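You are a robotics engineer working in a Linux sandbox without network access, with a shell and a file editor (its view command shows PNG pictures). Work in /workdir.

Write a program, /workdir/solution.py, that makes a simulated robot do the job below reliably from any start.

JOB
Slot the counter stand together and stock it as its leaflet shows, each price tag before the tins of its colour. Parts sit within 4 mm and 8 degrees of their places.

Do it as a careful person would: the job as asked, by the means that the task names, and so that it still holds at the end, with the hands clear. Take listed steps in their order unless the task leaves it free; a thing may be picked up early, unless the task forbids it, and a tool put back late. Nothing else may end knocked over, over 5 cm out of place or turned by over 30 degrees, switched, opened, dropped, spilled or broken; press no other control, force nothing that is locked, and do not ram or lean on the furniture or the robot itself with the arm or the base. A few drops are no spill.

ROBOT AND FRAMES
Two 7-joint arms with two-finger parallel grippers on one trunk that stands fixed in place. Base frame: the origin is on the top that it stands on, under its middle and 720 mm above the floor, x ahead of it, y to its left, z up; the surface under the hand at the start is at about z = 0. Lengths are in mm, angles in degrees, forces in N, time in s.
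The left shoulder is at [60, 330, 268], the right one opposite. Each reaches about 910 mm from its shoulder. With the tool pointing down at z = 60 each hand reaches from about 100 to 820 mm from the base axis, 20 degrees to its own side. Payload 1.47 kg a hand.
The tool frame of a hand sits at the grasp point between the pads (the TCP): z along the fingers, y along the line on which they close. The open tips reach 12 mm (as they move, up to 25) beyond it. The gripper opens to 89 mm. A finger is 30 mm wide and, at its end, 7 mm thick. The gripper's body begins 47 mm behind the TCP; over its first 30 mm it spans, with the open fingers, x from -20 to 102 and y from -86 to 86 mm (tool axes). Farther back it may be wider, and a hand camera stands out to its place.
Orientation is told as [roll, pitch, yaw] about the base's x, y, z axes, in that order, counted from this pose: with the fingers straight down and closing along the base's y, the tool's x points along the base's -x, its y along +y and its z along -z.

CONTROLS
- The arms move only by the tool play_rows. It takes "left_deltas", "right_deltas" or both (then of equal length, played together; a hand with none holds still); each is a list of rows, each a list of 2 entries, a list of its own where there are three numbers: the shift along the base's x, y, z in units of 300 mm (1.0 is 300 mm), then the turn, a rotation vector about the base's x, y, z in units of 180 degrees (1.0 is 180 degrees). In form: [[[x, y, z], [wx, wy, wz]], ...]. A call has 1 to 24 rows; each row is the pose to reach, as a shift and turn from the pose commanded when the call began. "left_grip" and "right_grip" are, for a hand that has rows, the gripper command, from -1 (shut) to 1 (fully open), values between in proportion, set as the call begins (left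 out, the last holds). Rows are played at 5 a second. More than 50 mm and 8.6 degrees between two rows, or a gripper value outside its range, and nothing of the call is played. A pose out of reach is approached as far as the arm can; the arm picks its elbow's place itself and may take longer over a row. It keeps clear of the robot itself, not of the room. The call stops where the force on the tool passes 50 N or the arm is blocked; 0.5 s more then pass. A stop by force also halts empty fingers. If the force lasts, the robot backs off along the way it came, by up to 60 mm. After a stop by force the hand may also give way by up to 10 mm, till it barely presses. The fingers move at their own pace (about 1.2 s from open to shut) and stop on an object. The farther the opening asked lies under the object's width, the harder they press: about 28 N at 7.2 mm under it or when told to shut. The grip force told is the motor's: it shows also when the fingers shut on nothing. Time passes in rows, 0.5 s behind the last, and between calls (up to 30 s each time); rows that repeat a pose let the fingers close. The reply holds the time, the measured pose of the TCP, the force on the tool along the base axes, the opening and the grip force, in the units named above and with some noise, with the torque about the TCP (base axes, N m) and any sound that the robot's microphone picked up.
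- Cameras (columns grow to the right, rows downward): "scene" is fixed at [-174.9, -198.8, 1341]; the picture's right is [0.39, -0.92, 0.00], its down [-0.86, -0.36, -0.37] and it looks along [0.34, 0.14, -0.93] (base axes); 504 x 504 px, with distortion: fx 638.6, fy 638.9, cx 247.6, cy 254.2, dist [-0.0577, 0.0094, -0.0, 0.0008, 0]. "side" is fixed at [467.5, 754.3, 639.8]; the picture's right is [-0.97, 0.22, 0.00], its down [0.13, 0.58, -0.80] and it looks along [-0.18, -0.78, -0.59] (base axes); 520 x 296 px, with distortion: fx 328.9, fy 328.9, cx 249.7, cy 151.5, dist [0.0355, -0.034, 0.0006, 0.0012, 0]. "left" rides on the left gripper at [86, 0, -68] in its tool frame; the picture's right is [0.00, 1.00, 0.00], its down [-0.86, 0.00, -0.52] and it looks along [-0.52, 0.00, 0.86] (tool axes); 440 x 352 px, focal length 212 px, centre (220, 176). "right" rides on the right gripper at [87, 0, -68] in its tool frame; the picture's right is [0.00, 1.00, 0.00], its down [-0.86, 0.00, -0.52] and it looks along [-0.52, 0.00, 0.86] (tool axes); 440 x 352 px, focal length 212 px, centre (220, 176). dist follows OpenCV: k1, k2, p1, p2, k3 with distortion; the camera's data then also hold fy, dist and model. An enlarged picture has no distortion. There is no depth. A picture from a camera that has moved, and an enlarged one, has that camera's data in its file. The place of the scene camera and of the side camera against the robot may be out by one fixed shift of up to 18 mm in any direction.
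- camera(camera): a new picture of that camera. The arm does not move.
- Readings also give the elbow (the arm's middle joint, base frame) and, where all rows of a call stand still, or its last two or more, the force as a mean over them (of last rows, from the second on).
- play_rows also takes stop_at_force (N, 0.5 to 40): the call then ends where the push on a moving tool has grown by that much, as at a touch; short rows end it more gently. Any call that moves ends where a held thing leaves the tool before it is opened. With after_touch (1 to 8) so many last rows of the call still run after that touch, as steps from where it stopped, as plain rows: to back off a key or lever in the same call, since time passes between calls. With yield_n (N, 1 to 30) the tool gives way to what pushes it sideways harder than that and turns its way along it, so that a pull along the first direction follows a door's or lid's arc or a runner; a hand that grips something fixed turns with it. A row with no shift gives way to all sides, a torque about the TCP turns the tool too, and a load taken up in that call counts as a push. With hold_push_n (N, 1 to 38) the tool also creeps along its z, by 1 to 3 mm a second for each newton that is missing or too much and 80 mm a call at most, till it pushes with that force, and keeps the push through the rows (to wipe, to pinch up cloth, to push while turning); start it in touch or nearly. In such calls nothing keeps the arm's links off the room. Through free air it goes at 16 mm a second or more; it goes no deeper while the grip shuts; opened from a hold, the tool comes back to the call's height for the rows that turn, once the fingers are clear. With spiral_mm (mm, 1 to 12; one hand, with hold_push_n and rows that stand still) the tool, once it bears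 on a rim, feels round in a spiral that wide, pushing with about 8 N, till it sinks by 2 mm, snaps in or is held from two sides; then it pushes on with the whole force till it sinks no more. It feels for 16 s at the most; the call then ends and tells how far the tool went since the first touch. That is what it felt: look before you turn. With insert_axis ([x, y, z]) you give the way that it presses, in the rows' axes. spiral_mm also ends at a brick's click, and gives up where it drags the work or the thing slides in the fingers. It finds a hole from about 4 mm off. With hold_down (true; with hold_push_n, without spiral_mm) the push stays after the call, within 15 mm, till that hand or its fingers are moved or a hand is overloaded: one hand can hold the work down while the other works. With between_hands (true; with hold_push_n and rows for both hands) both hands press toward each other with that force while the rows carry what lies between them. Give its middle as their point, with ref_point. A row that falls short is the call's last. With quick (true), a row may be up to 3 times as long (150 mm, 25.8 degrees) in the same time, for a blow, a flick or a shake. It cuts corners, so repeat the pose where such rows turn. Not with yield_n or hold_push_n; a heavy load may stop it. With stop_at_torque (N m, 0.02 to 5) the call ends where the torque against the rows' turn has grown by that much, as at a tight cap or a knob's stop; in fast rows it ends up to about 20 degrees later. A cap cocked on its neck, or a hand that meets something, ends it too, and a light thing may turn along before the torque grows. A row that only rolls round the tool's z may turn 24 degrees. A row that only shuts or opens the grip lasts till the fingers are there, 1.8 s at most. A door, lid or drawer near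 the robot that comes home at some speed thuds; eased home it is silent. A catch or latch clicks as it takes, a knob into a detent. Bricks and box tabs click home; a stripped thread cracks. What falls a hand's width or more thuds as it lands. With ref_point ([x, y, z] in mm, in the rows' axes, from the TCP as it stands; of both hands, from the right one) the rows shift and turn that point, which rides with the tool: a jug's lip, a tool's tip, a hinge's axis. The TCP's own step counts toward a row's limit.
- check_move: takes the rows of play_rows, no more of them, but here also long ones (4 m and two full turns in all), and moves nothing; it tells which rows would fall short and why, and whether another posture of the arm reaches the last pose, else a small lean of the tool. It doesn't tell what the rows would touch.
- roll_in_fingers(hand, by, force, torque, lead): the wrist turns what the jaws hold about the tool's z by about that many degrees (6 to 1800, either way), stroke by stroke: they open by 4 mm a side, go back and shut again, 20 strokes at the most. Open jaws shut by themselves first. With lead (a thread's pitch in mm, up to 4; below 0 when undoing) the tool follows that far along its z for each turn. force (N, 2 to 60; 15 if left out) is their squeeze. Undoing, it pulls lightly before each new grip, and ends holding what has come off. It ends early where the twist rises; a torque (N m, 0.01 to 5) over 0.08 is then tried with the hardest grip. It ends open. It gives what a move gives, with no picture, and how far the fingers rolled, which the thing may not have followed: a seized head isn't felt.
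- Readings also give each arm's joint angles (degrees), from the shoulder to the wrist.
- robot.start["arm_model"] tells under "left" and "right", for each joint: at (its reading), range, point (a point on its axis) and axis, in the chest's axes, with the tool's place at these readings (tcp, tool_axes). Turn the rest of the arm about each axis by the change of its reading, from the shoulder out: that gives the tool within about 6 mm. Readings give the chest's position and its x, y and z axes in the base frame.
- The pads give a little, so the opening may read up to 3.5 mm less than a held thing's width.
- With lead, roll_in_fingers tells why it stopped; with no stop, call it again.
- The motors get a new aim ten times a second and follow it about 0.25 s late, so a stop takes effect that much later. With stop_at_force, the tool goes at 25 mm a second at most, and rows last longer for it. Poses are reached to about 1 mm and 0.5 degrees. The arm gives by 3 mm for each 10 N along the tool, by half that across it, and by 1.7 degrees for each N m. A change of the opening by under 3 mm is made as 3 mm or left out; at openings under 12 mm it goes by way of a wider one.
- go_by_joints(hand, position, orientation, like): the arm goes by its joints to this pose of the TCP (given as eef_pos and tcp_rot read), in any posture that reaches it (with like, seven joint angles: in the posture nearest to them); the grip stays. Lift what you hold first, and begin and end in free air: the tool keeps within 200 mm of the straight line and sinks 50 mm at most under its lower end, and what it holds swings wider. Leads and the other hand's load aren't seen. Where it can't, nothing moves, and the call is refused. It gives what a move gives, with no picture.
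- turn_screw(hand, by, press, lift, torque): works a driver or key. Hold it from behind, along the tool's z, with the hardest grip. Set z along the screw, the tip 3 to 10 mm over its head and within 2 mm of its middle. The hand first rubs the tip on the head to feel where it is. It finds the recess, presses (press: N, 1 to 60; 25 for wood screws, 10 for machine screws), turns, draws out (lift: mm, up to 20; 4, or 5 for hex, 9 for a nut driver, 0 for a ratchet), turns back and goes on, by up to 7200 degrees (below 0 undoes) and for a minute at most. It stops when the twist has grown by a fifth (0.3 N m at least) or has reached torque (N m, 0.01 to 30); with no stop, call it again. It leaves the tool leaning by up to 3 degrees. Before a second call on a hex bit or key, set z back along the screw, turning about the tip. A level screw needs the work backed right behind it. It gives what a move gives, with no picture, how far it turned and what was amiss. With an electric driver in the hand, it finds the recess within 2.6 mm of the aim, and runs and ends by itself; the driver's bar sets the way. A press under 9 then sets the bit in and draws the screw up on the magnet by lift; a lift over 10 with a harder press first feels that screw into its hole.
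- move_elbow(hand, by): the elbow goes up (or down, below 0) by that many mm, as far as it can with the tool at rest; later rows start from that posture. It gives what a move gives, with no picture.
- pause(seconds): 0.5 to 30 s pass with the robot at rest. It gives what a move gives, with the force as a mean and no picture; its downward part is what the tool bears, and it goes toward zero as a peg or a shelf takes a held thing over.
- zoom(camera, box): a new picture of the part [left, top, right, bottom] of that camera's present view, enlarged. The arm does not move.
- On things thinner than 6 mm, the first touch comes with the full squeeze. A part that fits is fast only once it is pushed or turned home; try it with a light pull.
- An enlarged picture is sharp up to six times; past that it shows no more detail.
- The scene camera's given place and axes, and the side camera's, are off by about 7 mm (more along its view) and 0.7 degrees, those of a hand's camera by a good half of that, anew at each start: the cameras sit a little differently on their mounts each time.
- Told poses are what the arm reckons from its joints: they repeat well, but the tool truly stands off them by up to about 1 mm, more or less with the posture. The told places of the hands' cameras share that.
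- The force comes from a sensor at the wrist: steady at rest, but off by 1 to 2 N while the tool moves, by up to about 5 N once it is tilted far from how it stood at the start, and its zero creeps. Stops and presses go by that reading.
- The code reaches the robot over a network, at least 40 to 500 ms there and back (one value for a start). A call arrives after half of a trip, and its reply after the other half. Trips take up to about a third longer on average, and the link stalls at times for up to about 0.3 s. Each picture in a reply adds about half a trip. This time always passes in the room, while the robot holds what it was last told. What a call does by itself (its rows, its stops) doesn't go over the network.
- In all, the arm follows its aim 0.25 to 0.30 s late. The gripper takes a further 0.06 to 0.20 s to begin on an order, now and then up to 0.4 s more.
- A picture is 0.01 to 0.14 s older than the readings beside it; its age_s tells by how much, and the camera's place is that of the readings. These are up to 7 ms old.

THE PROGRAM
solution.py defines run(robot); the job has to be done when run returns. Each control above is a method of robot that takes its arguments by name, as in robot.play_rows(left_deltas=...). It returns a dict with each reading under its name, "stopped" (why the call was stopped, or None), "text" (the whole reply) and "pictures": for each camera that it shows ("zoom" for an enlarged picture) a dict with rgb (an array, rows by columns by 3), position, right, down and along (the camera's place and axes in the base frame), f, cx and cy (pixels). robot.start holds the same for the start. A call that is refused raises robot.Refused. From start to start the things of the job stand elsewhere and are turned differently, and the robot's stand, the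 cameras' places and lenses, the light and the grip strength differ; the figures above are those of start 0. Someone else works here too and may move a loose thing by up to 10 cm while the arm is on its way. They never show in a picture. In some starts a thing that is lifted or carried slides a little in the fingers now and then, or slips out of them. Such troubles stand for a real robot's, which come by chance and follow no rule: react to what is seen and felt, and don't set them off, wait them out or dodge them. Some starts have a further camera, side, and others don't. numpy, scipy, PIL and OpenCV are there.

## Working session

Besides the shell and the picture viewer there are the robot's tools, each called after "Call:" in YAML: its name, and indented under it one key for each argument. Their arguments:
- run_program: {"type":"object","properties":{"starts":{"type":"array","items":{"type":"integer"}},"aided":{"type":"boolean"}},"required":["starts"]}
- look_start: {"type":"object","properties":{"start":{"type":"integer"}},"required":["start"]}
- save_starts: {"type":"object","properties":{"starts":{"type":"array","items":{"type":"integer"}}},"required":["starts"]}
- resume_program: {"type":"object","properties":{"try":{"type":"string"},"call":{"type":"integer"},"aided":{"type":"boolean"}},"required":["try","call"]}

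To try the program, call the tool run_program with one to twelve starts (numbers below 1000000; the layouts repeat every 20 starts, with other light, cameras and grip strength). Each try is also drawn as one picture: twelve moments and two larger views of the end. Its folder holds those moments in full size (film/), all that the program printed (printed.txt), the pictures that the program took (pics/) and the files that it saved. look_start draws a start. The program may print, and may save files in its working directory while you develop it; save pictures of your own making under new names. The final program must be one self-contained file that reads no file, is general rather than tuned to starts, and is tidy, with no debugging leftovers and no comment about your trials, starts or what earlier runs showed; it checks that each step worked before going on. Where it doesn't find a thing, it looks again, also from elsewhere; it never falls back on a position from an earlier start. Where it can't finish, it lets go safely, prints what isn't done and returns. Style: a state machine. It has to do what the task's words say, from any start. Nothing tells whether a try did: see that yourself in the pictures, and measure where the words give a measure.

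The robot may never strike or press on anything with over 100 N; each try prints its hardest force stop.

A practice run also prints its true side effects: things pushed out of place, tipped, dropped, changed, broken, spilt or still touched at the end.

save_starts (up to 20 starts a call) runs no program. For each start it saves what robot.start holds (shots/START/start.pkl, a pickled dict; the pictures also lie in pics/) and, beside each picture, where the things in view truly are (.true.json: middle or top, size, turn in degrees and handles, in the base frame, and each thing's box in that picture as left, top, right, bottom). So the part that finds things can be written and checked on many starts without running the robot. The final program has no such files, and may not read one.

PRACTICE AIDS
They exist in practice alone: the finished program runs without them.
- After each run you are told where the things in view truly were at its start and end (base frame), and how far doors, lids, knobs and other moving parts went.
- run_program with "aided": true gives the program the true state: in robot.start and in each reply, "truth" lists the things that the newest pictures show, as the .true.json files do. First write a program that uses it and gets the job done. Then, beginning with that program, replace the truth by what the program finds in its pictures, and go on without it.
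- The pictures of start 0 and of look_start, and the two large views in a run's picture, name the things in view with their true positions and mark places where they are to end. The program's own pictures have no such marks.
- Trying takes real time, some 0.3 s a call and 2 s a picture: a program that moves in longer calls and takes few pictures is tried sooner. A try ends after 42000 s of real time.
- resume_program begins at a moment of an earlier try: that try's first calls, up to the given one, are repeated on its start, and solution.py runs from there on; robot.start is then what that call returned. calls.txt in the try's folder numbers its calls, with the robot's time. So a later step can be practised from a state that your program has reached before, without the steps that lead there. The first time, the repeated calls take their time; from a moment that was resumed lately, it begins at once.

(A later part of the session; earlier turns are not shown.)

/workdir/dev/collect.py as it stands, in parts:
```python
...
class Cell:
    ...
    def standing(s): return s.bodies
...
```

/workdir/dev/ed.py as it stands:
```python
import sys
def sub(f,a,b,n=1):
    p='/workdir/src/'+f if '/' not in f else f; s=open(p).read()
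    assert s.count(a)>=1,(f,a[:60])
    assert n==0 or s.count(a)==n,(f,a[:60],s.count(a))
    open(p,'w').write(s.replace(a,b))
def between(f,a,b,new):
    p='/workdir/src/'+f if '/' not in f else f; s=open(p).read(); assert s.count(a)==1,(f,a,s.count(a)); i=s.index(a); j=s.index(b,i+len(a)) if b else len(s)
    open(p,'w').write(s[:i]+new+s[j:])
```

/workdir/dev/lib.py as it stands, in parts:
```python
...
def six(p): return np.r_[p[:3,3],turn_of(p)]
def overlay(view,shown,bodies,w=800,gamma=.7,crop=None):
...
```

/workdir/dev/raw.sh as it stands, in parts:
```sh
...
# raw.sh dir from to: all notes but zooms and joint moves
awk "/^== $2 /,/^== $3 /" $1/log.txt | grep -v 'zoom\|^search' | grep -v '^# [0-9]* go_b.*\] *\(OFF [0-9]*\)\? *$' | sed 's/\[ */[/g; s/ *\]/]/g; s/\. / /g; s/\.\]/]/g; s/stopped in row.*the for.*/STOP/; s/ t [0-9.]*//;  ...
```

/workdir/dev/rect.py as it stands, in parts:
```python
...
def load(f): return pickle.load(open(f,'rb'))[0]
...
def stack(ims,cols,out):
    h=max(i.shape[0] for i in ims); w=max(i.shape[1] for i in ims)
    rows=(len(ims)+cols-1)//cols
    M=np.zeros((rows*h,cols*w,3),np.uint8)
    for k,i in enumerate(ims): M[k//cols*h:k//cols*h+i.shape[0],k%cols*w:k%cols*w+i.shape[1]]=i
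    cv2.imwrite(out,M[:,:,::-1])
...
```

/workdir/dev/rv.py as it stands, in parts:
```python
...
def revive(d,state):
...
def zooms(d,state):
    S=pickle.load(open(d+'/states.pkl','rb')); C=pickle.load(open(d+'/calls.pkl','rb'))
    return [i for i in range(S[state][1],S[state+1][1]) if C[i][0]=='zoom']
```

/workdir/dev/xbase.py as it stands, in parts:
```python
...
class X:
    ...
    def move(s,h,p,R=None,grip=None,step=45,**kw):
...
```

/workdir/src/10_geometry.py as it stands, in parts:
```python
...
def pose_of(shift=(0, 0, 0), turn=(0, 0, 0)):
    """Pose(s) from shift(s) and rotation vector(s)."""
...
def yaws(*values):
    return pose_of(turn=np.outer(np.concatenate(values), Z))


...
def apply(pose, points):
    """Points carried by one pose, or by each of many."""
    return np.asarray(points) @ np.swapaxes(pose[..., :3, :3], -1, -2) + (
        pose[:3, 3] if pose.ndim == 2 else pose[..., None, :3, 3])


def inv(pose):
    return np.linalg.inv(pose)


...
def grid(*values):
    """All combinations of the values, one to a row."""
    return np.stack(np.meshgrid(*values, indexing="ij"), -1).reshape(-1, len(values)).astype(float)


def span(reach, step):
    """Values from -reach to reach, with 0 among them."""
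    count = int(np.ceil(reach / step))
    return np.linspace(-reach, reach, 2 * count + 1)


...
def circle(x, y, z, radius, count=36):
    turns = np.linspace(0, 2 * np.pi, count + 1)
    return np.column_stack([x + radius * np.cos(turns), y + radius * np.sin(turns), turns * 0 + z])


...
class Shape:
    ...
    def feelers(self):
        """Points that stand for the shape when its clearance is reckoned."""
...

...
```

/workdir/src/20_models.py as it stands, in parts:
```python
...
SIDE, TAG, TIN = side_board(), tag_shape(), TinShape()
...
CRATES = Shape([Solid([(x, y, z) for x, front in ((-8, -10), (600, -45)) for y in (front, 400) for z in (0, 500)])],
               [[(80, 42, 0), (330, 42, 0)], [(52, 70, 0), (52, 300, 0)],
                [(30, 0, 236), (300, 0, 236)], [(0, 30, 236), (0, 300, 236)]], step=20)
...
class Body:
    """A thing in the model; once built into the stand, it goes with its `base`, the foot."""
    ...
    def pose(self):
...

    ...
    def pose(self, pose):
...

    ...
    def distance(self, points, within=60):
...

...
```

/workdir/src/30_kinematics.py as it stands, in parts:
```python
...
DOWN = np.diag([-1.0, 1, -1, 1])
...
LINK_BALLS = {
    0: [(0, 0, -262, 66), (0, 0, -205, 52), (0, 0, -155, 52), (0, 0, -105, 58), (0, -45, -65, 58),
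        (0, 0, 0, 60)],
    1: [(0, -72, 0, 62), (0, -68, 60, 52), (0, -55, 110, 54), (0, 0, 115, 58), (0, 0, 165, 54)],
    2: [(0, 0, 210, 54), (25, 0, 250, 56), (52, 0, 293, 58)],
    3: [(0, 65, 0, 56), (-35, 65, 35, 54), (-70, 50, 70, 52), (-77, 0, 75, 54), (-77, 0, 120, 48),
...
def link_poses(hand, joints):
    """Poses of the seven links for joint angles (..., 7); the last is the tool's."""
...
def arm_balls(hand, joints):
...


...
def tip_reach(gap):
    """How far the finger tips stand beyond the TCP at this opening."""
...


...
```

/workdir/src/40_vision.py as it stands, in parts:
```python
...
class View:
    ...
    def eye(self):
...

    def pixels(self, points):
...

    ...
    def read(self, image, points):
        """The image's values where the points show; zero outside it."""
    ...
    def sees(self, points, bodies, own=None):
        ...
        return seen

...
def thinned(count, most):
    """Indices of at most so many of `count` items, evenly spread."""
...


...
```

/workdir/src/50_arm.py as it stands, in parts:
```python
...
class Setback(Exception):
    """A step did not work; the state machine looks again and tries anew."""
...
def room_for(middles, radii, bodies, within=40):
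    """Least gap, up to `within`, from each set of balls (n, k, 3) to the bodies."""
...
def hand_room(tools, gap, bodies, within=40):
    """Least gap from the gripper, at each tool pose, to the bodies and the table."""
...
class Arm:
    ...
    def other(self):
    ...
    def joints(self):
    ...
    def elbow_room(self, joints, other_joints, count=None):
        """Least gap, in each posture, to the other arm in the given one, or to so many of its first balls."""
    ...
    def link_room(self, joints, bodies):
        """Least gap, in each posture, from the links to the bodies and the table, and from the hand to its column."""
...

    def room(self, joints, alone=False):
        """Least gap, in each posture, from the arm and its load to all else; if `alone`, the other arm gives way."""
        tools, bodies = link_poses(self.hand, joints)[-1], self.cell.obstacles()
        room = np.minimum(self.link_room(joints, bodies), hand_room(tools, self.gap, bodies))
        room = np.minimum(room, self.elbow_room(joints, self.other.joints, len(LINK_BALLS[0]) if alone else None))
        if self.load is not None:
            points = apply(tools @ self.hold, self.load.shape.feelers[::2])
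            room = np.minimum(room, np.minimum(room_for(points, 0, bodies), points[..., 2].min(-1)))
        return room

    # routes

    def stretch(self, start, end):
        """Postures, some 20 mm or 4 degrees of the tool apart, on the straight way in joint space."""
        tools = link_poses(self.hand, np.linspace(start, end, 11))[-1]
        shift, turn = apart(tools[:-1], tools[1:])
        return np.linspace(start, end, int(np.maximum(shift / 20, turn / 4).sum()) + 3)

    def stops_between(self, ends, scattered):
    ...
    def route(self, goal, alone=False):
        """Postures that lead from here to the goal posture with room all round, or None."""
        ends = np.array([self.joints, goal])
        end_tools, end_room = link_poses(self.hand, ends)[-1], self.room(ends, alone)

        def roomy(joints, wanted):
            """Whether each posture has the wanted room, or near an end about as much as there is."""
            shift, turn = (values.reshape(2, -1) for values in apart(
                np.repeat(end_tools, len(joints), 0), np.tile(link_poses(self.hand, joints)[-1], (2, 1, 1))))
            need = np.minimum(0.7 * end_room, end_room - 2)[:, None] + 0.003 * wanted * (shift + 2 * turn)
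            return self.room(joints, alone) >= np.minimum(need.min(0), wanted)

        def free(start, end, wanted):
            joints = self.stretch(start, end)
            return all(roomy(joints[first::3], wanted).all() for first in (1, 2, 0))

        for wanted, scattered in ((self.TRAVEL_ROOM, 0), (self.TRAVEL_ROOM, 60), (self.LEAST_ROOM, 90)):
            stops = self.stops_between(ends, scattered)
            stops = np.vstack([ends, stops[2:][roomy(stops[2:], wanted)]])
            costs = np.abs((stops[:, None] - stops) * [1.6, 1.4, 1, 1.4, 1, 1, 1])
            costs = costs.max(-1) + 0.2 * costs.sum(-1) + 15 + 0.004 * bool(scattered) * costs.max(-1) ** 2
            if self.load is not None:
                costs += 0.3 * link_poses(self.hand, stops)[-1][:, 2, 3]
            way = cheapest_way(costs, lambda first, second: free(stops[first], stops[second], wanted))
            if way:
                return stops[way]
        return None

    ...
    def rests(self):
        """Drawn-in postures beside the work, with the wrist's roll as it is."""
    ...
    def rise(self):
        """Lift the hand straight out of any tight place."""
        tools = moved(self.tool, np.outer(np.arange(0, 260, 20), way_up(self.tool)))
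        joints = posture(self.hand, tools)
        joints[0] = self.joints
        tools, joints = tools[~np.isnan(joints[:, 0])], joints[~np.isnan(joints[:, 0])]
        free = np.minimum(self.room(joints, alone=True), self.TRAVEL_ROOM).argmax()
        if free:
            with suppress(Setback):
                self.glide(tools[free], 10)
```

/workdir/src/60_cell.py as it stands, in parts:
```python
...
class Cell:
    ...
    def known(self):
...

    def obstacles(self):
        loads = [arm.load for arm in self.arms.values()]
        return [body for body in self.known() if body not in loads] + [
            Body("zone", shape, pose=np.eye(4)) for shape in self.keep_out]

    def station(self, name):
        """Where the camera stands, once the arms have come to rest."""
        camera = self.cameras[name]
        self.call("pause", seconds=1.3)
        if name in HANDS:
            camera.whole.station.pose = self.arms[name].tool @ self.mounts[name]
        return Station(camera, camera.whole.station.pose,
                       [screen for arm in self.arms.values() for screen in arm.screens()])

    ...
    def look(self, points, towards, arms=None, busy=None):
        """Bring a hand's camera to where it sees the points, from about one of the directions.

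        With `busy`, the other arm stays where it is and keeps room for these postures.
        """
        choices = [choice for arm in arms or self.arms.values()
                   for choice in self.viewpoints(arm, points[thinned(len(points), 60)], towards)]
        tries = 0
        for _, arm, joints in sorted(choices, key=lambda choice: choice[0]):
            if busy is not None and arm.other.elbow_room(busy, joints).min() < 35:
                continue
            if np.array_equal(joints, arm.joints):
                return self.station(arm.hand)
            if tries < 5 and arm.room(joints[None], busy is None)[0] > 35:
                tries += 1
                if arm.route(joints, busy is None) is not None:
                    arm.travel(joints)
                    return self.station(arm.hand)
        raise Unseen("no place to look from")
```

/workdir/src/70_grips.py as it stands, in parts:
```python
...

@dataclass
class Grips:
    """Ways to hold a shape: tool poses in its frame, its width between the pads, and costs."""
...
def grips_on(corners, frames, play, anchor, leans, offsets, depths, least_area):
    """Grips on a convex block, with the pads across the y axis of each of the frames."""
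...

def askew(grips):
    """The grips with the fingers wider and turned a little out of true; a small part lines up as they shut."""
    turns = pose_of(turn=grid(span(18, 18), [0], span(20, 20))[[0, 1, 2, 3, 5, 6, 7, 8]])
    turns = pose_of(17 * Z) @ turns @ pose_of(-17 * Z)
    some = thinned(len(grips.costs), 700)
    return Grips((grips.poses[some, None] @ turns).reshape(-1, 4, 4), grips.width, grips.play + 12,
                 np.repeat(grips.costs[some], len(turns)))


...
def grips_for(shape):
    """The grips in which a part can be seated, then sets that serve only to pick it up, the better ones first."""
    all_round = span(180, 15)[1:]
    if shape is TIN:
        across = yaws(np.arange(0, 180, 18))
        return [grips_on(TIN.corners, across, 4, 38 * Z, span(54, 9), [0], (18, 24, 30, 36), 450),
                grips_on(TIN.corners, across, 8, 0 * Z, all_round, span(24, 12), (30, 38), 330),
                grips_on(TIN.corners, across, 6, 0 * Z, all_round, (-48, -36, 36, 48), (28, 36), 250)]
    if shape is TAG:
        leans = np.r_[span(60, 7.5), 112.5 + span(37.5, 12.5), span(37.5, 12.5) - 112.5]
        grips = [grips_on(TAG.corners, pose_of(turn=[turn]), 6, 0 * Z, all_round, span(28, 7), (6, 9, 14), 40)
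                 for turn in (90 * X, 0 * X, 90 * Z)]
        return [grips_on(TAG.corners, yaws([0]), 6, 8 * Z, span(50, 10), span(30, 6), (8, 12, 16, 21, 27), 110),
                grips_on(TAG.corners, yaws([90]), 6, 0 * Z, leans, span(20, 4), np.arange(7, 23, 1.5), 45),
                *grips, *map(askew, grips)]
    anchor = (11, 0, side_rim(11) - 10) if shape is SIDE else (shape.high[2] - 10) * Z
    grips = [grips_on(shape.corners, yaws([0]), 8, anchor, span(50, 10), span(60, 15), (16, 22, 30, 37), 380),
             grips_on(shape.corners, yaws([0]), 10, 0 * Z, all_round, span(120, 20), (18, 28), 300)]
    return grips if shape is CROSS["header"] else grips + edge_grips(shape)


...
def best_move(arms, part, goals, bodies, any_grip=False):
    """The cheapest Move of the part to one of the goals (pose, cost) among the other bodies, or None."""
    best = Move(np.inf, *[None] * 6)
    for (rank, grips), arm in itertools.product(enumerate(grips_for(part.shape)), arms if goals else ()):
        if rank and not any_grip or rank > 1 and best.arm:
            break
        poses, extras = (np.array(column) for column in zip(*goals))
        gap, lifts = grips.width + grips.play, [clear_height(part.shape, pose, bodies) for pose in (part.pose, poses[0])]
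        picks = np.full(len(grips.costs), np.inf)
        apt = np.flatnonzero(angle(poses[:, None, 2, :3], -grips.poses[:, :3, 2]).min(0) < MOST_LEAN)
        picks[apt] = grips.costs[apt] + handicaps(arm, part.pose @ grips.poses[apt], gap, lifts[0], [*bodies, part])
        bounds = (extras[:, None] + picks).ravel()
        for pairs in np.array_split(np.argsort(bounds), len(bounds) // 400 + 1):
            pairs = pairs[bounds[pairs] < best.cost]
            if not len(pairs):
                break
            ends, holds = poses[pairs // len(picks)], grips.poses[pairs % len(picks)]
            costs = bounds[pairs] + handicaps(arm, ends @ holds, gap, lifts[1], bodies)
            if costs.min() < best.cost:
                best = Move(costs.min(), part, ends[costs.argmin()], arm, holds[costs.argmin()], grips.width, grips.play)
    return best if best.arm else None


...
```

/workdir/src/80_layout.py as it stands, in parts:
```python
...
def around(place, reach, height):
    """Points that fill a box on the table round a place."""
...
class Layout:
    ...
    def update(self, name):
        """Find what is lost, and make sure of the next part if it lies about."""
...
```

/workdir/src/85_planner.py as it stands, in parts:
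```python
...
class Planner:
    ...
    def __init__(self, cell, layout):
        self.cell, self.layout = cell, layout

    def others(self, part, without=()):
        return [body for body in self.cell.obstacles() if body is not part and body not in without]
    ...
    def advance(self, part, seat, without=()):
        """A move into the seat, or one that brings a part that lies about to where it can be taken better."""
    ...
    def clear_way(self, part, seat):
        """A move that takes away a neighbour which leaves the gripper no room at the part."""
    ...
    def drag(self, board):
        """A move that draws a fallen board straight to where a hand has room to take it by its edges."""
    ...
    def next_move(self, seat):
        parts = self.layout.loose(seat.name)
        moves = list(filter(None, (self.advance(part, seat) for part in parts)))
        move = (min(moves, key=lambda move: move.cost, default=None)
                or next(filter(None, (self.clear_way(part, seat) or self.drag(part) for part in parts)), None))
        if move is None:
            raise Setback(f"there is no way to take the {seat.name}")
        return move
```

```bash
cd /workdir && cat src/30_kinematics.py | sed -n '/def tip_reach/,$p'; cat > /tmp/a.py <<'E'
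exec(open('/workdir/dev/rv.py').read())
d='runs/049_start96'
job,cell,lay,V=revive(d,65)
tag=job.move.part
ims=[]
for s in (63,64,68):
  for i in zooms(d,s)[-2:]:
    v=V[i]; ims.append(overlay(v,[tag,lay.tray],cell.known(),330,crop=around(tag.place,45,40)))
stack(ims,3,'/workdir/my/m.png')
print(six(lay.tray.pose),six(lay.crates.pose))
E
python3 /tmp/a.py; grep "^# 68[5-7] " runs/049_start96/log.txt | cut -c1-200; python3 - <<'E'
import pickle
C=pickle.load(open('/workdir/runs/049_start96/calls.pkl','rb'))
for i in (481,482,686,687): print(i,C[i][0],str(C[i][1])[:300],C[i][2]['stopped'])
E
python3 - <<'E'
import json
for s in (16,56):
  for c in ('scene','side'):
    try:
      for t in json.load(open(f'/workdir/shots/{s}/pics/000_{c}.true.json'))['things']:
        if 'crate' in t['name'] or 'multi' in t['name']: print(s,c,t)
    except Exception as e: pass
E
```

```text
def tip_reach(gap):
    """How far the finger tips stand beyond the TCP at this opening."""
    return np.sqrt(54.7**2 - (gap / 2 - 9.5) ** 2) - 29.7


HOUSING = Shape([Solid(np.vstack([grid((-20, 31), (-46, 46), [-44]), grid((-23, 34), (-52, 52), [-58]),
                                  grid((-38, 38), (-46, 46), [-150])])),
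                 box((-55, -28), (-18, 18), (-118, -78))], step=6)
CAMERA_CASE = Shape([slab([(72, -78), (95, -64), (108, -84), (85, -97)], (-15, 15)),
                     slab([(34, -112), (34, -124), (84, -92), (79, -82)], (-6, 6))], step=6)


@lru_cache(maxsize=None)
def fingers(gap):
    tip, inner = tip_reach(gap), gap / 2
    knuckle_y = np.interp(gap, (0, 45, 89), (51, 70, 85))
    knuckle_z = np.interp(gap, (0, 22, 67, 89), (-33, -37, -53, -63))
    plate = [(-16, tip - 39), (-16, tip - 3), (-13, tip), (13, tip), (16, tip - 3), (16, tip - 39)]
    joint = [(inner + 2, tip - 39), (inner + 15, tip - 40), (inner + 16, tip - 50),
             (inner / 2 + 22, -48), (inner / 2 + 8, -48)]
    knuckle = [(inner + 14, tip - 42), (knuckle_y, knuckle_z), (knuckle_y, knuckle_z - 6),
               (48, knuckle_z - 26), (inner + 14, -48)]
    solids = []
    for side in (-1, 1):
        solids += [slab(plate, (side * inner, side * (inner + 6))),
                   box((-8.3, 8.3), (side * (inner + 6), side * (inner + 12.5)), (tip - 40, tip - 7.5)),
                   Solid([(x, side * y, z) for y, z in joint for x in (-16, 16)]),
                   Solid([(x, side * y, z) for y, z in knuckle for x in (-8, 8)])]
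    return Shape(solids, step=2.5)


@lru_cache(maxsize=None)
def gripper_balls(gap):
    """Small balls that cover the gripper's surface."""
    middles, radii = [], []
    for shape, cell, radius in ((fingers(gap), 4, 0.5), (HOUSING, 9, 3), (CAMERA_CASE, 9, 4)):
        _, kept = np.unique(np.floor(shape.feelers / cell), axis=0, return_index=True)
        middles.append(shape.feelers[kept])
        radii.append(np.full(len(kept), radius))
    return np.vstack(middles), np.concatenate(radii)


[ 294.37 -230.01   -0.07   -0.6    -0.08  -89.88] [ 425.  -192.5    0.     0.     0.   -90. ]
# 685 zoom left 834
# 686 go_b r t 1214.00 [ 294.8 -342.7  152. ] [-18.7   9.9 -97.8] F [-0.6  1.   0.3] gap 37.20 [ -9 -25  -2 152   8  72 -98]  
# 687 go_b r t 1215.20 [ 334.3 -311.4  198.4] [-16.1   8.6 -86.8] F [-0.5  1.1  0.4] gap 37.20 [  0 -22  -2 142   6  77 -98]  stopped (right hand): the arm was blocked (hand on something
481 play_rows {'left_deltas': [[[0.00012033787559052674, -0.003860837488182559, -0.011888206453689397], [3.3766987024228552e-18, 1.491603082634749e-19, -9.06157776054904e-20]], [[0.00024067575118114822, -0.007721674976365118, -0.023776412907378842], [3.3766987024228552e-18, 1.491603082634749e-19, -9.0615777605490 None
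482 play_rows {'left_deltas': [[[0.0, 0.0, 0.0], [3.3766987024228552e-18, -1.1341671042046042e-19, -5.575203768359009e-19]]], 'left_grip': -1.0} stopped in row 1 (left hand): the force on the tool passed its limit at 50 N (the readings are from after the stop); the commanded pose is now the measured one
686 go_by_joints {'hand': 'right', 'position': [294.71793339798586, -343.32560024555005, 151.7487700998638], 'orientation': [-18.645433516109975, 10.08012122907831, -97.61140383276852], 'like': [-8.666666666666668, -24.916666666666668, -2.4166666666666665, 152.58333333333331, 7.916666666666667, 71.83333333333334, -9 None
687 go_by_joints {'hand': 'right', 'position': [343.351927194708, -306.05314956786947, 208.95340559344186], 'orientation': [-14.723976199953702, 8.55659656606571, -85.05323945114974], 'like': [1.466666666666665, -22.333333333333336, -1.9333333333333333, 140.46666666666667, 6.333333333333334, 77.46666666666667, -98.5 stopped (right hand): the arm was blocked (hand on something outside); the commanded pose is now the measured one
16 scene {'name': 'strawberry wafer multipack', 'centre': [501.0, -356.0, 257.0], 'size': [187.0, 65.0, 88.0], 'yaw': 87.0, 'tilt': 0, 'foot_top_z': [213.0, 301.0], 'box': [434, 140, 464, 164]}
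16 side {'name': 'strawberry wafer multipack', 'centre': [501.0, -356.0, 257.0], 'size': [187.0, 65.0, 88.0], 'yaw': 87.0, 'tilt': 0, 'foot_top_z': [213.0, 301.0]}
56 scene {'name': 'strawberry wafer multipack', 'centre': [501.0, -356.0, 257.0], 'size': [187.0, 65.0, 88.0], 'yaw': 87.0, 'tilt': 0, 'foot_top_z': [213.0, 301.0], 'box': [481, 280, 511, 308]}
56 side {'name': 'strawberry wafer multipack', 'centre': [501.0, -356.0, 257.0], 'size': [187.0, 65.0, 88.0], 'yaw': 87.0, 'tilt': 0, 'foot_top_z': [213.0, 301.0]}
```

```bash
cd /workdir && ls runs/049_start96/film; python3 - <<'E'
import cv2,glob,numpy as np
a=cv2.imread('/workdir/my/m.png'); f=sorted(glob.glob('/workdir/runs/049_start96/film/*'))
b=cv2.imread('/workdir/runs/049_start96/film.png'); print(a.shape,b.shape)
E
```

```text
00_0s.png
01_52s.png
02_85s.png
03_177s.png
04_294s.png
05_486s.png
06_669s.png
07_913s.png
08_1141s.png
09_1433s.png
10_1674s.png
11_1974s.png
(632, 990, 3) (1000, 1280, 3)
```

View /workdir/my/m.png

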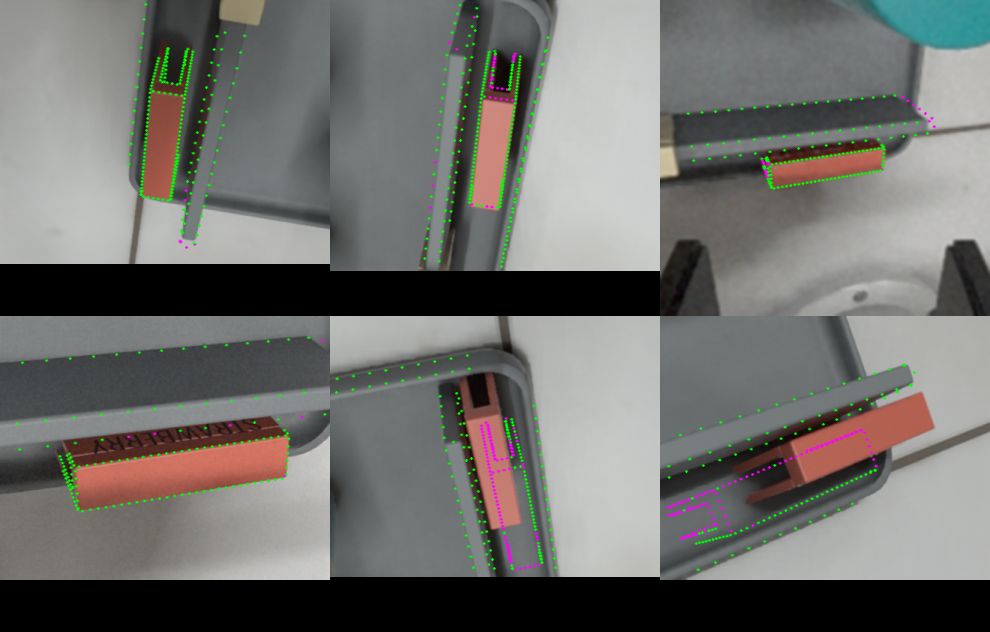

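View /workdir/runs/049_start96/film.png

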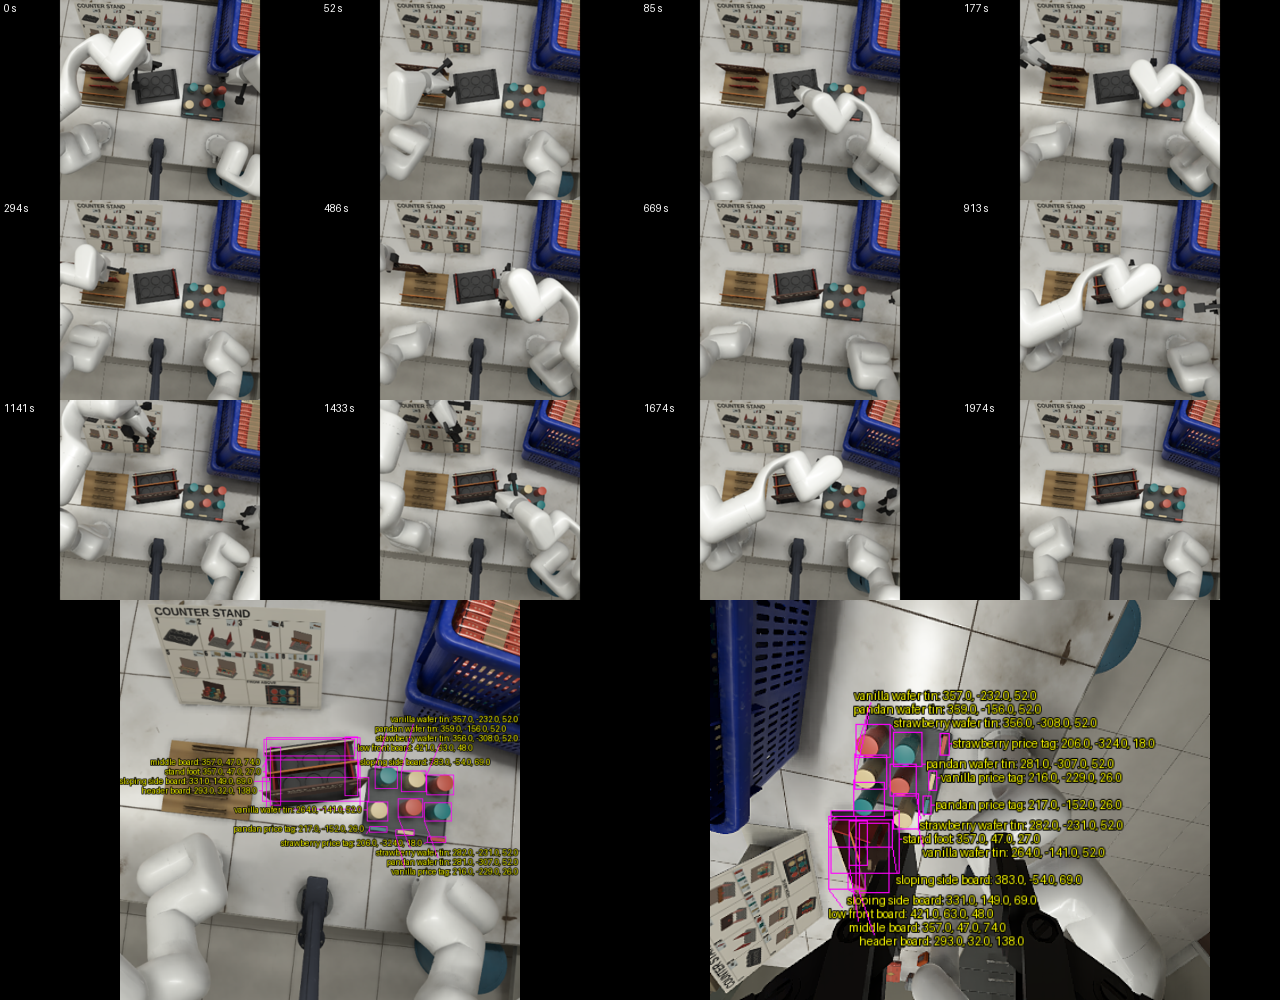

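```bash
cd /workdir && cat > /tmp/a.py <<'E'
exec(open('/workdir/dev/rv.py').read())
d='runs/049_start96'
job,cell,lay,V=revive(d,77)
C=pickle.load(open(d+'/calls.pkl','rb'))
arm=cell.arms['right']
for i in (686,687,688,689,690,691,692,693):
    j=np.array(C[i][2]['right_joint angles']); m,r=arm_balls('right',j); dd=lay.crates.distance(m,200)-r; k=dd.argmin(); print(i,dd[k],m[k],r[k])
pts=apply(lay.crates.pose,grid((0,100,200),[0],(100,240,400,480)))
c=[]
for i in list(V.keys()):
    if i>686: break
    v=V[i]; n=v.sees(pts,[]).sum()
    if n>=8: c.append((i,v.camera.name,n))
    else: dict.__setitem__(V,i,None)
print(c)
def ov(v):
    im=np.uint8(255*(v.rgb/255)**.7).copy()
    for p in v.pixels(apply(lay.crates.pose,CRATES.dots)): cv2.circle(im,tuple(int(x) for x in p),1,(0,255,0),-1)
    for z in (0,250,500):
      for p in v.pixels(apply(lay.crates.pose,np.vstack([np.linspace((-8,-10,z),(600,-45,z),40),np.linspace((-8,-10,z),(-8,400,z),30)]))): cv2.circle(im,tuple(int(x) for x in np.clip(p,-1e4,1e4)),1,(255,0,0),-1)
    return cv2.resize(im,(500,int(500*im.shape[0]/im.shape[1])))
sel=[c[k][0] for k in thinned(len(c),6)]; print(sel)
stack([ov(V[i]) for i in sel],3,'/workdir/my/m.png')
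E
python3 /tmp/a.py
```

```text
686 -23.94758834475307 [ 378.51 -399.96  415.25] 48
687 -56.716285614601446 [ 414.37 -347.14  466.21] 48
688 -65.23130507664197 [ 423.13 -343.17  466.94] 48
689 -63.48353875476187 [ 421.4  -342.8   471.31] 48
690 -73.07976508953186 [ 431.37 -336.51  471.78] 48
691 -70.93646648349073 [ 441.13 -317.53  477.06] 48
692 -78.0117043863097 [ 463.05 -303.86  467.99] 46
693 -69.13546125500261 [ 435.24 -297.57  476.86] 46
[(13, 'scene', np.int64(10))]
[13]
```

```bash
cd /workdir && awk '/^== 76 /,/^== 78 /' runs/049_start96/log.txt | sed 's/\[ */[/g; s/ *\]/]/g; s/ t [0-9.]*//; s/F \[[^]]*\]//' | tr -s ' ' | cut -c1-130; cat > /tmp/a.py <<'E'
exec(open('/workdir/dev/rv.py').read())
d='runs/049_start96'
job,cell,lay,V=revive(d,77)
C=pickle.load(open(d+'/calls.pkl','rb'))
for i in range(660,686): cell.readings.update({k:v for k,v in C[i][2].items() if k!='pictures'})
arm=cell.arms['right']; print(arm.joints, arm.other.joints, arm.load)
J=np.array([arm.joints,C[686][1]['like'],C[687][1]['like'],[42,-12,0,92,0,100,-98.5]])
print(arm.room(J),arm.room(J,True),arm.link_room(J,cell.obstacles()), arm.elbow_room(J,arm.other.joints))
print([ (b.name, arm.link_room(J[:1],[b])) for b in cell.obstacles() if arm.link_room(J[:1],[b])<20])
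print(arm.room(arm.rests()))
E
python3 /tmp/a.py
```

```text
== 76 recover strawberry tag
# 669 play r [235.4 -359.7 99.4] [-22.6 11.1 -110.3] gap 37.20 [-19 -28 -3 165 10 66 -98] 
== 77 inspect 
# 670 go_b l [242.3 -75.5 326.4] [-11.3 54.2 68.2] gap 62.00 [55 -31 0 147 66 38 -96] 
# 671 go_b l [269.8 -61.2 355.] [-10.6 49.4 66.1] gap 62.00 [48 -29 0 139 54 49 -91] 
# 672 go_b l [302.6 -27. 371.9] [-8. 42.1 67.5] gap 62.00 [40 -27 0 132 43 60 -87] 
# 673 go_b l [336.9 27.8 384.4] [-4.1 32.4 72.4] gap 62.00 [32 -26 0 124 32 71 -82] 
# 674 go_b l [367. 102.1 396.2] [0. 21.4 80.] gap 62.00 [25 -24 0 116 21 83 -78] 
# 676 zoom left 212
# 677 go_b l [399.8 103.9 389.9] [9.4 21.4 92.7] gap 62.00 [23 -15 -2 109 23 87 -70] 
# 678 go_b l [434.1 111.1 380.] [19. 19. 105.5] gap 62.00 [21 -5 -4 101 25 92 -62] OFF 4 
# 679 go_b l [467.5 122.1 367.4] [27.5 15.4 116.9] gap 62.00 [18 4 -7 93 29 97 -55] OFF 6 
# 680 go_b l [499.3 137.3 350.2] [34.8 10.4 126.8] gap 62.00 [7 12 0 86 31 101 -48] 
# 682 zoom left 834
# 683 zoom left 835
# 684 zoom left 834
# 685 zoom left 834
# 686 go_b r [294.8 -342.7 152.] [-18.7 9.9 -97.8] gap 37.20 [-9 -25 -2 152 8 72 -98] 
# 687 go_b r [334.3 -311.4 198.4] [-16.1 8.6 -86.8] gap 37.20 [0 -22 -2 142 6 77 -98] stopped (right hand): the arm was blocked (h
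!! SETBACK the right arm did not keep to its way
== 78 recover strawberry tag
[-18.8 -27.5  -2.9 164.7   9.5  66.2 -98.5] [  7.5  12.4   0.2  85.7  31.  100.8 -48. ] None
[-85.46 -51.37 -60.21  40.  ] [-85.46 -51.37 -60.21  40.  ] [ 26.52 -23.43 -60.21  40.  ] [387.48 383.83 324.67 166.94]
[]
[40. 40. 40. 40. 40. 40. 40.]
```

```bash
cd /workdir && grep -n "\.room(\|obstacles()\|any_grip\|grips_for" src/*.py dev/*.py | cut -c1-170; cat > /tmp/e.py <<'E'
exec(open('/workdir/dev/ed.py').read())
between('50_arm.py','''    def room(self, joints, alone=False):''','''    # routes''','''    def rooms(self, joints, alone=False):
        """Least gaps, in each posture: to the other arm, which gives way if `alone`, and to things and zones."""
        tools = link_poses(self.hand, joints)[-1]
        rooms = [self.elbow_room(joints, self.other.joints, len(LINK_BALLS[0]) if alone else None)]
        for bodies in (self.cell.standing(), self.cell.zones()):
            rooms += [self.link_room(joints, bodies), hand_room(tools, self.gap, bodies)]
            if self.load is not None:
                points = apply(tools @ self.hold, self.load.shape.feelers[::2])
                rooms[-1] = np.min([rooms[-1], room_for(points, 0, bodies), points[..., 2].min(-1)], 0)
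        return np.array(rooms)

''')
sub('50_arm.py','''end_tools, end_room = link_poses(self.hand, ends)[-1], self.room(ends, alone)''','''end_tools, end_rooms = link_poses(self.hand, ends)[-1], self.rooms(ends, alone)''')
sub('50_arm.py','''            need = np.minimum(0.7 * end_room, end_room - 2)[:, None] + 0.003 * wanted * (shift + 2 * turn)
            return self.room(joints, alone) >= np.minimum(need.min(0), wanted)
''','''            need = np.minimum(0.7 * end_rooms, end_rooms - 2)[..., None] + 0.003 * wanted * (shift + 2 * turn)
            return (self.rooms(joints, alone) >= np.minimum(need.min(1), wanted)).all(0)
''')
sub('50_arm.py','self.room(joints, alone=True), self.TRAVEL_ROOM','self.rooms(joints, alone=True).min(0), self.TRAVEL_ROOM')
sub('60_cell.py','arm.room(joints[None], busy is None)[0] > 35','arm.rooms(joints[None], busy is None).min() > 35')
between('60_cell.py','    def obstacles(self):','    def station(self','''    def standing(self):
        loads = [arm.load for arm in self.arms.values()]
        return [body for body in self.known() if body not in loads]

    def zones(self):
        return [Body("zone", shape, pose=np.eye(4)) for shape in self.keep_out]

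    def obstacles(self):
        return self.standing() + self.zones()

''')
E
python3 /tmp/e.py; cat dev/plan.py | head -20; cat dev/drops.py
```

```text
src/50_arm.py:146:        tools, bodies = link_poses(self.hand, joints)[-1], self.cell.obstacles()
src/50_arm.py:176:        end_tools, end_room = link_poses(self.hand, ends)[-1], self.room(ends, alone)
src/50_arm.py:183:            return self.room(joints, alone) >= np.minimum(need.min(0), wanted)
src/50_arm.py:290:        free = np.minimum(self.room(joints, alone=True), self.TRAVEL_ROOM).argmax()
src/60_cell.py:111:            if tries < 5 and arm.room(joints[None], busy is None)[0] > 35:
src/70_grips.py:56:def grips_for(shape):
src/70_grips.py:133:def best_move(arms, part, goals, bodies, any_grip=False):
src/70_grips.py:136:    for (rank, grips), arm in itertools.product(enumerate(grips_for(part.shape)), arms if goals else ()):
src/70_grips.py:137:        if rank and not any_grip or rank > 1 and best.arm:
src/70_grips.py:172:    faces, *others = grips_for(part.shape)
src/80_layout.py:322:        loose = [part for part in self.cell.obstacles() if part in self.parts and part.base is None]
src/85_planner.py:12:        return [body for body in self.cell.obstacles() if body is not part and body not in without]
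src/85_planner.py:14:    def move_to(self, part, goals, without=(), any_grip=False):
src/85_planner.py:15:        return best_move(self.cell.arms.values(), part, goals, self.others(part, without), any_grip)
src/85_planner.py:69:            move = self.move_to(part, self.spare_goals(part), without, any_grip=True) or (
src/85_planner.py:71:                else self.move_to(part, self.lying_goals(part), without, any_grip=True))
src/85_planner.py:96:                 else self.move_to(blocker, self.spare_goals(blocker), any_grip=True) for blocker in blockers)
src/85_planner.py:117:        bodies, arms, sets = self.others(board), self.cell.arms.values(), grips_for(board.shape)[2:]
src/90_job.py:93:        height = clear_height(part.shape, pose, [body for body in self.cell.obstacles() if body is not part])
src/90_job.py:172:        arm.glide(moved(tool, clear_height(move.part.shape, source, self.cell.obstacles()) * Z), 15)
src/90_job.py:255:        if hand_room((move.goal @ inv(arm.hold))[None], arm.gap, self.cell.obstacles())[0] < -1:
dev/collect.py:56:                if a.room(J[i:i+1],True)[0]>25:
dev/d1.py:4:print(arm.room(arm.joints[None],True),arm.gap)
dev/d1.py:6:print(arm.room(goal[None],True))
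dev/d1.py:8:    print(arm.room(arm.stretch(arm.joints,np.array(s)),True).round())
dev/d1.py:9:    print(arm.room(arm.stretch(np.array(s),goal),True).round())
dev/d1.py:10:for b in cell.obstacles(): print(b.name,arm.link_room(goal[None],[b]),hand_room(link_poses('left',goal[None])[-1],arm.gap,[b]),b.place)
dev/hook.py:104:            arm.travel(J[arm.room(J,True)>15][0]); note('DROP',m.part.name,_six(m.part.pose)); arm.set_gap(m.width+20); arm.set_gap(0); raise Setback('dro
dev/t5.py:7:    t=time.time(); print([(len(g.poses),g.width,g.costs.min().round()) for g in grips_for(s)],time.time()-t)
dev/t9.py:5:h=clear_height(m.part.shape,m.part.pose,[b for b in cell.obstacles() if b is not m.part]); J=posture(a.hand,moved(tool,np.outer((h,h+50,h+110,h+180,h+260),way
dev/why.py:19:    bodies=[b for b in cell.obstacles() if b is not p]
dev/why.py:21:        for g in grips_for(p.shape)[:n]:
exec(open('/workdir/dev/replay.py').read())
FLIP={(14,'strawberry'),(8,'strawberry')}
class R:
    def __init__(s,k): s.start=pickle.load(open(f'/workdir/shots/{k}/start.pkl','rb'))
def world(k):
    cell=Cell(R(k)); lay=Layout(cell); T=truth(k); cell.keep_out=[HEAD]; used=set()
    for b in lay.parts:
        w=b.name.split(); ts=[t for t in T if w[0] in t['name'] and t['name'].endswith(w[1]) and id(t) not in used]
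        if ts: t=ts[0]; used.add(id(t)); b.pose=tpose(t,np.mean(t['foot_top_z']))@pose_of(turn=t['tilt']*X*(-1 if (k,b.colour) in FLIP else 1)); b.t=t
    lay.foot.pose=tpose([t for t in T if t['name']=='stand foot'][0],0)
    h=lay.boards[0]; lay.rack.pose=tpose(h.t,0)@pose_of((0,-88,0))
    back=[t for t in lay.tins if t.pose is not None]; back=[max([t for t in back if t.colour==c],key=lambda t:t.place[0]) for c in ('pandan','vanilla')]
    d=back[1].place-back[0].place; lay.tray.pose=pose_of(back[1].place*[1,1,0],np.degrees(np.arctan2(d[1],d[0]))*Z)@pose_of((0,-67,0))
    m=[t for t in T if 'multipack' in t['name']]; c=np.array(m[0]['centre'])+(-79,160,-257) if m else np.array([lay.tray.place[0]+130,-246,0])
    lay.crates.pose=lay.carton.pose=pose_of(c,-90*Z); lay.leaflet.pose=pose_of((max(lay.foot.place[0]+160,470),150,0),-90*Z)
    return cell,lay
if __name__=='__main__':
  for k in map(int,sys.argv[1:]):
    try: cell,lay=world(k)
    except Exception as e: print(k,'ERR',e); continue
# drops.py word first last: made-up falls during recorded carries, and what the planner makes of them
import os; os.environ['OMP_NUM_THREADS']=os.environ['OPENBLAS_NUM_THREADS']='1'
exec(open('/workdir/dev/rv.py').read()); _ECHO=False
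from multiprocessing import Pool
RUNS=[f for f in sorted(glob.glob('/workdir/runs/0*/jobs.pkl')) if f.split('/')[3][:3] in('036','038','039','040')]
def carries(word):
    out=[]
    for f in RUNS:
        for j in pickle.load(open(f,'rb')):
            if j[0]=='carry':
                m=_revive(j[2],None).move
                if word in m.part.name and m.seat: out.append((f.split('/')[3][-2:],j[2]))
    return out
def settle(part,bodies,R):
    pts=np.vstack([part.shape.corners,part.shape.dots[::2],part.shape.feelers[thinned(len(part.shape.feelers),500)]]); r2=(pts**2).sum(-1).mean()*0.5
    bodies=bodies+[Body('base',Shape([Drum(66,0,200,*shoulder(h)[:2])]),pose=np.eye(4)) for h in HANDS]
    pose=part.pose; hist=[]
    for it in range(700):
        P=apply(pose,pts)
        if it%10==0: near=[b for b in bodies if b.distance(P,40).min()<30]
        sdf=lambda Q: np.min([Q[:,2],*(b.distance(Q,10) for b in near)],0)
        d=sdf(P); k=np.flatnonzero(d<1.6); k=k[np.argsort(d[k]+R.random(len(k))*.3)[:40]]; v=np.array([0,0,-1.,0,0,0])
        if len(k):
            n=unit(np.stack([sdf(P[k]+0.2*e)-sdf(P[k]-0.2*e) for e in np.eye(3)],-1)); r=P[k]-pose[:3,3]
            t1=unit(np.cross(n,(0.31,0.53,0.79))); t2=np.cross(n,t1); N=np.vstack([n+0.3*t for t in(t1,-t1,t2,-t2)]); A=np.hstack([N,np.cross(np.tile(r,(4,1)),N)/r2**.5])
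            from scipy.optimize import nnls
            b=-(np.tile(np.maximum(d[k],-0.5),4)+A@v); L=np.linalg.cholesky(A@A.T+1e-2*np.eye(len(A))); lam=nnls(L.T,np.linalg.solve(L,b),maxiter=5000)[0]; v=v+A.T@lam
        pose=pose_of(pose[:3,3]+v[:3],np.degrees(v[3:]/r2**.5))@moved(pose,-pose[:3,3]); hist.append(pose[2,3])
        if it>30 and hist[-25]-hist[-1]<0.15: break
    part.pose=pose
def case(i):
    R=np.random.default_rng(i); run,blob=C[R.integers(len(C))]; job=_revive(blob,None); m=job.move; part=m.part; m.arm.load=None; s=R.random()
    end=moved(m.goal,clear_height(part.shape,m.goal,job.planner.others(part))*Z); p=moved(part.pose@pose_of(turn=s*turn_of(inv(part.pose)@end)),s*(end-part.pose)[:3,3])
    part.pose=moved(p@pose_of(turn=R.normal(0,(20,10,8) if part in job.layout.boards else 50)),R.normal(0,(15,15,0)))
    while room_for(apply(part.pose,part.shape.feelers)[None],0,job.planner.others(part))[0]<3: part.pose=moved(part.pose,10*Z)
    settle(part,[b for b in job.cell.known() if b is not part],R)
    if part.shape is TIN: part.pose=frame(part.place,Z+0.01*X,part.pose[:3,2])
    return run,job,part,m.seat
def one(i):
    run,job,part,seat=case(i); t=time.time(); out=[]; p0=six(part.pose); tilt=np.degrees(np.arccos(abs(part.pose[2,2 if part.shape is TIN else 1])))
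    for o in job.layout.parts:
        if o is not part and o.name==part.name and o.base is None: o.name='twin'
    for _ in range(5):
        try: m=job.planner.next_move(seat)
        except Setback: out.append('NONE'); break
        out.append(('' if m.part is part else m.part.name[:3]+':')+('drag' if m.drags else 'pass' if m.then else 'seat' if m.seat else 'aside'))
        m=m.then or m
        if m.seat: break
        m.part.pose=m.goal
        if m.drags: settle(part,[b for b in job.cell.known() if b is not part],np.random.default_rng(0))
    return f'{i}/{run} z{p0[2]:.0f} t{tilt:.0f} '+','.join(out)
C=carries(sys.argv[1])
if __name__=='__main__' and len(sys.argv)>3:
    with Pool(2) as p: print(' | '.join(p.map(one,range(int(sys.argv[2]),int(sys.argv[3])) if sys.argv[2]!='-' else list(map(int,sys.argv[3:])),1)))
```

```bash
cd /workdir && sed -i 's/arm.room(J,True)>15/arm.rooms(J,True).min(0)>15/' dev/hook.py && cat > /tmp/e.py <<'E'
exec(open('/workdir/dev/ed.py').read())
sub('50_arm.py','''            need = np.minimum(0.7 * end_rooms, end_rooms - 2)[..., None] + 0.003 * wanted * (shift + 2 * turn)
''','''            need = np.minimum(0.7 * end_rooms, end_rooms - 2)
            need = need + 0.003 * (wanted - np.minimum(need, 0)) * (shift + 2 * turn)
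''')
sub('50_arm.py','self.rooms(ends, alone)\n','self.rooms(ends, alone)[..., None]\n')
sub('80_layout.py','for part in self.cell.obstacles() if part in self.parts','for part in self.cell.standing() if part in self.parts')
between('70_grips.py','def askew(grips):','@lru_cache(maxsize=None)\ndef grips_for','')
between('70_grips.py','''        grips = [grips_on(TAG.corners, pose_of(turn=[turn])''','    anchor = (11','''        return [grips_on(TAG.corners, yaws([0]), 6, 8 * Z, span(50, 10), span(30, 6), (8, 12, 16, 21, 27), 110),
                grips_on(TAG.corners, yaws([90]), 6, 0 * Z, leans, span(20, 4), np.arange(7, 23, 1.5), 45),
                *(grips_on(TAG.corners, pose_of(turn=[turn]), 6, 0 * Z, all_round, span(28, 7), (6, 9, 14), 40)
                  for turn in (90 * X, 0 * X, 90 * Z))]
''')
sub('70_grips.py','''@dataclass
class Move:''','''@lru_cache(maxsize=None)
def askew_grips():
    """Sets of grips on a tag with the fingers wider and a little out of true; the tag lines up as they shut."""
    turns = pose_of(turn=np.delete(grid(span(16, 16), [0], span(20, 20)), 4, axis=0))
    sets = []
    for grips in grips_for(TAG)[2:]:
        some = thinned(len(grips.costs), 700)
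        poses = (grips.poses[some, None] @ pose_of(17 * Z) @ turns @ pose_of(-17 * Z) @ pose_of(3 * Z)).reshape(-1, 4, 4)
        points = apply(inv(poses), TAG.feelers)
        reached = (np.abs(points[..., 0]) < 13) & (points[..., 2] < tip_reach(grips.width) - 4)
        both = np.all([(reached & (side * points[..., 1] > 0.4 * grips.width)).any(-1) for side in (-1, 1)], 0)
        sets.append(Grips(poses[both], grips.width, grips.play + 12, np.repeat(grips.costs[some], len(turns))[both]))
    return sets


@dataclass
class Move:''')
sub('70_grips.py','def best_move(arms, part, goals, bodies, any_grip=False):','def best_move(arms, part, goals, bodies, sets):')
sub('70_grips.py','''enumerate(grips_for(part.shape)), arms if goals else ()):
        if rank and not any_grip or rank > 1 and best.arm:''','''enumerate(sets), arms if goals else ()):
        if rank > 1 and best.arm:''')
sub('70_grips.py','''        bounds = (extras[:, None] + picks).ravel()
''','''        apt = np.flatnonzero(picks < np.inf)
        for some in np.array_split(apt, len(apt) // 200 + 1) if grips.play > 10 else ():
            picks[some[hand_room(part.pose @ grips.poses[some], grips.width, bodies, 8) < 0.5]] = np.inf
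        bounds = (extras[:, None] + picks).ravel()
''')
sub('85_planner.py','''        self.cell, self.layout = cell, layout
''','''        self.cell, self.layout = cell, layout
        self.at_a_pinch = False  # whether a tag may be gripped askew
''')
sub('85_planner.py','''        return best_move(self.cell.arms.values(), part, goals, self.others(part, without), any_grip)
''','''        sets = grips_for(part.shape) + (askew_grips() if self.at_a_pinch and part.shape is TAG else [])
        return best_move(self.cell.arms.values(), part, goals, self.others(part, without), sets if any_grip else sets[:1])
''')
between('85_planner.py','''        moves = list(filter(None, (self.advance(part, seat) for part in parts)))''','','''        for self.at_a_pinch in (False, True) if parts[0].shape is TAG else [False]:
            moves = filter(None, (self.advance(part, seat) for part in parts))
            move = (min(moves, key=lambda move: move.cost, default=None)
                    or next(filter(None, (self.clear_way(part, seat) or self.drag(part) for part in parts)), None))
            if move:
                return move
        raise Setback(f"there is no way to take the {seat.name}")


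''')
E
python3 /tmp/e.py; cat > /tmp/a.py <<'E'
exec(open('/workdir/dev/rv.py').read()); _ECHO=False
d='runs/049_start96'
for s in (64,69,74):
  job,cell,lay,V=revive(d,s); seat=next(x for x in job.seats if x.part is None)
  for a in cell.arms.values(): a.sore_spots=[]
  for _ in range(4):
    t=time.time()
    try: m=job.planner.next_move(seat)
    except Setback as e: print(s,e); break
    print(s,m.part.name,m.arm.hand,round(m.cost),m.width,m.play,six(m.part.pose@m.grip@DOWN).round(),'->',six(m.goal).round(),round(time.time()-t))
    if m.seat: break
    m.part.pose=m.goal
E
python3 /tmp/a.py
```

```text
64 pandan tin right 37 45.0 8 [ 297. -299.   84.    0.    0.   36.] -> [ 295. -450.   47.    0.    0.  -90.] 23
64 strawberry tag left 74 44.0 6 [ 199. -304.   38.   -0.  -15. -178.] -> [130. -75.  14.   0.   0. -88.] 3
64 strawberry tag left 30 10.0 6 [130. -75.  30.   0.   0.  92.] -> [436.   4.  59.   0.   0. 104.] 1
69 pandan tin right 37 45.0 8 [ 297. -313.   84.    0.   -0.  144.] -> [ 280. -450.   47.    0.    0.  -90.] 16
69 strawberry tag left 84 44.0 6 [ 199. -327.   40.    0.  -15. -179.] -> [130. -75.  14.   0.   0.  91.] 3
69 strawberry tag left 30 10.0 6 [130. -75.  30.   0.   0.  91.] -> [436.   4.  59.   0.  -0. 104.] 1
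74 pandan tin right 37 45.0 8 [ 297. -313.   84.    0.   -0.  144.] -> [ 280. -450.   47.    0.    0.  -90.] 20
74 strawberry tag left 104 44.0 6 [ 197. -324.   38.    0.  -15.  180.] -> [130. -75.  14.   0.   0.  90.] 3
74 strawberry tag left 30 10.0 6 [130. -75.  30.   0.   0.  90.] -> [436.   3.  58.   0.  -0. 104.] 1
```

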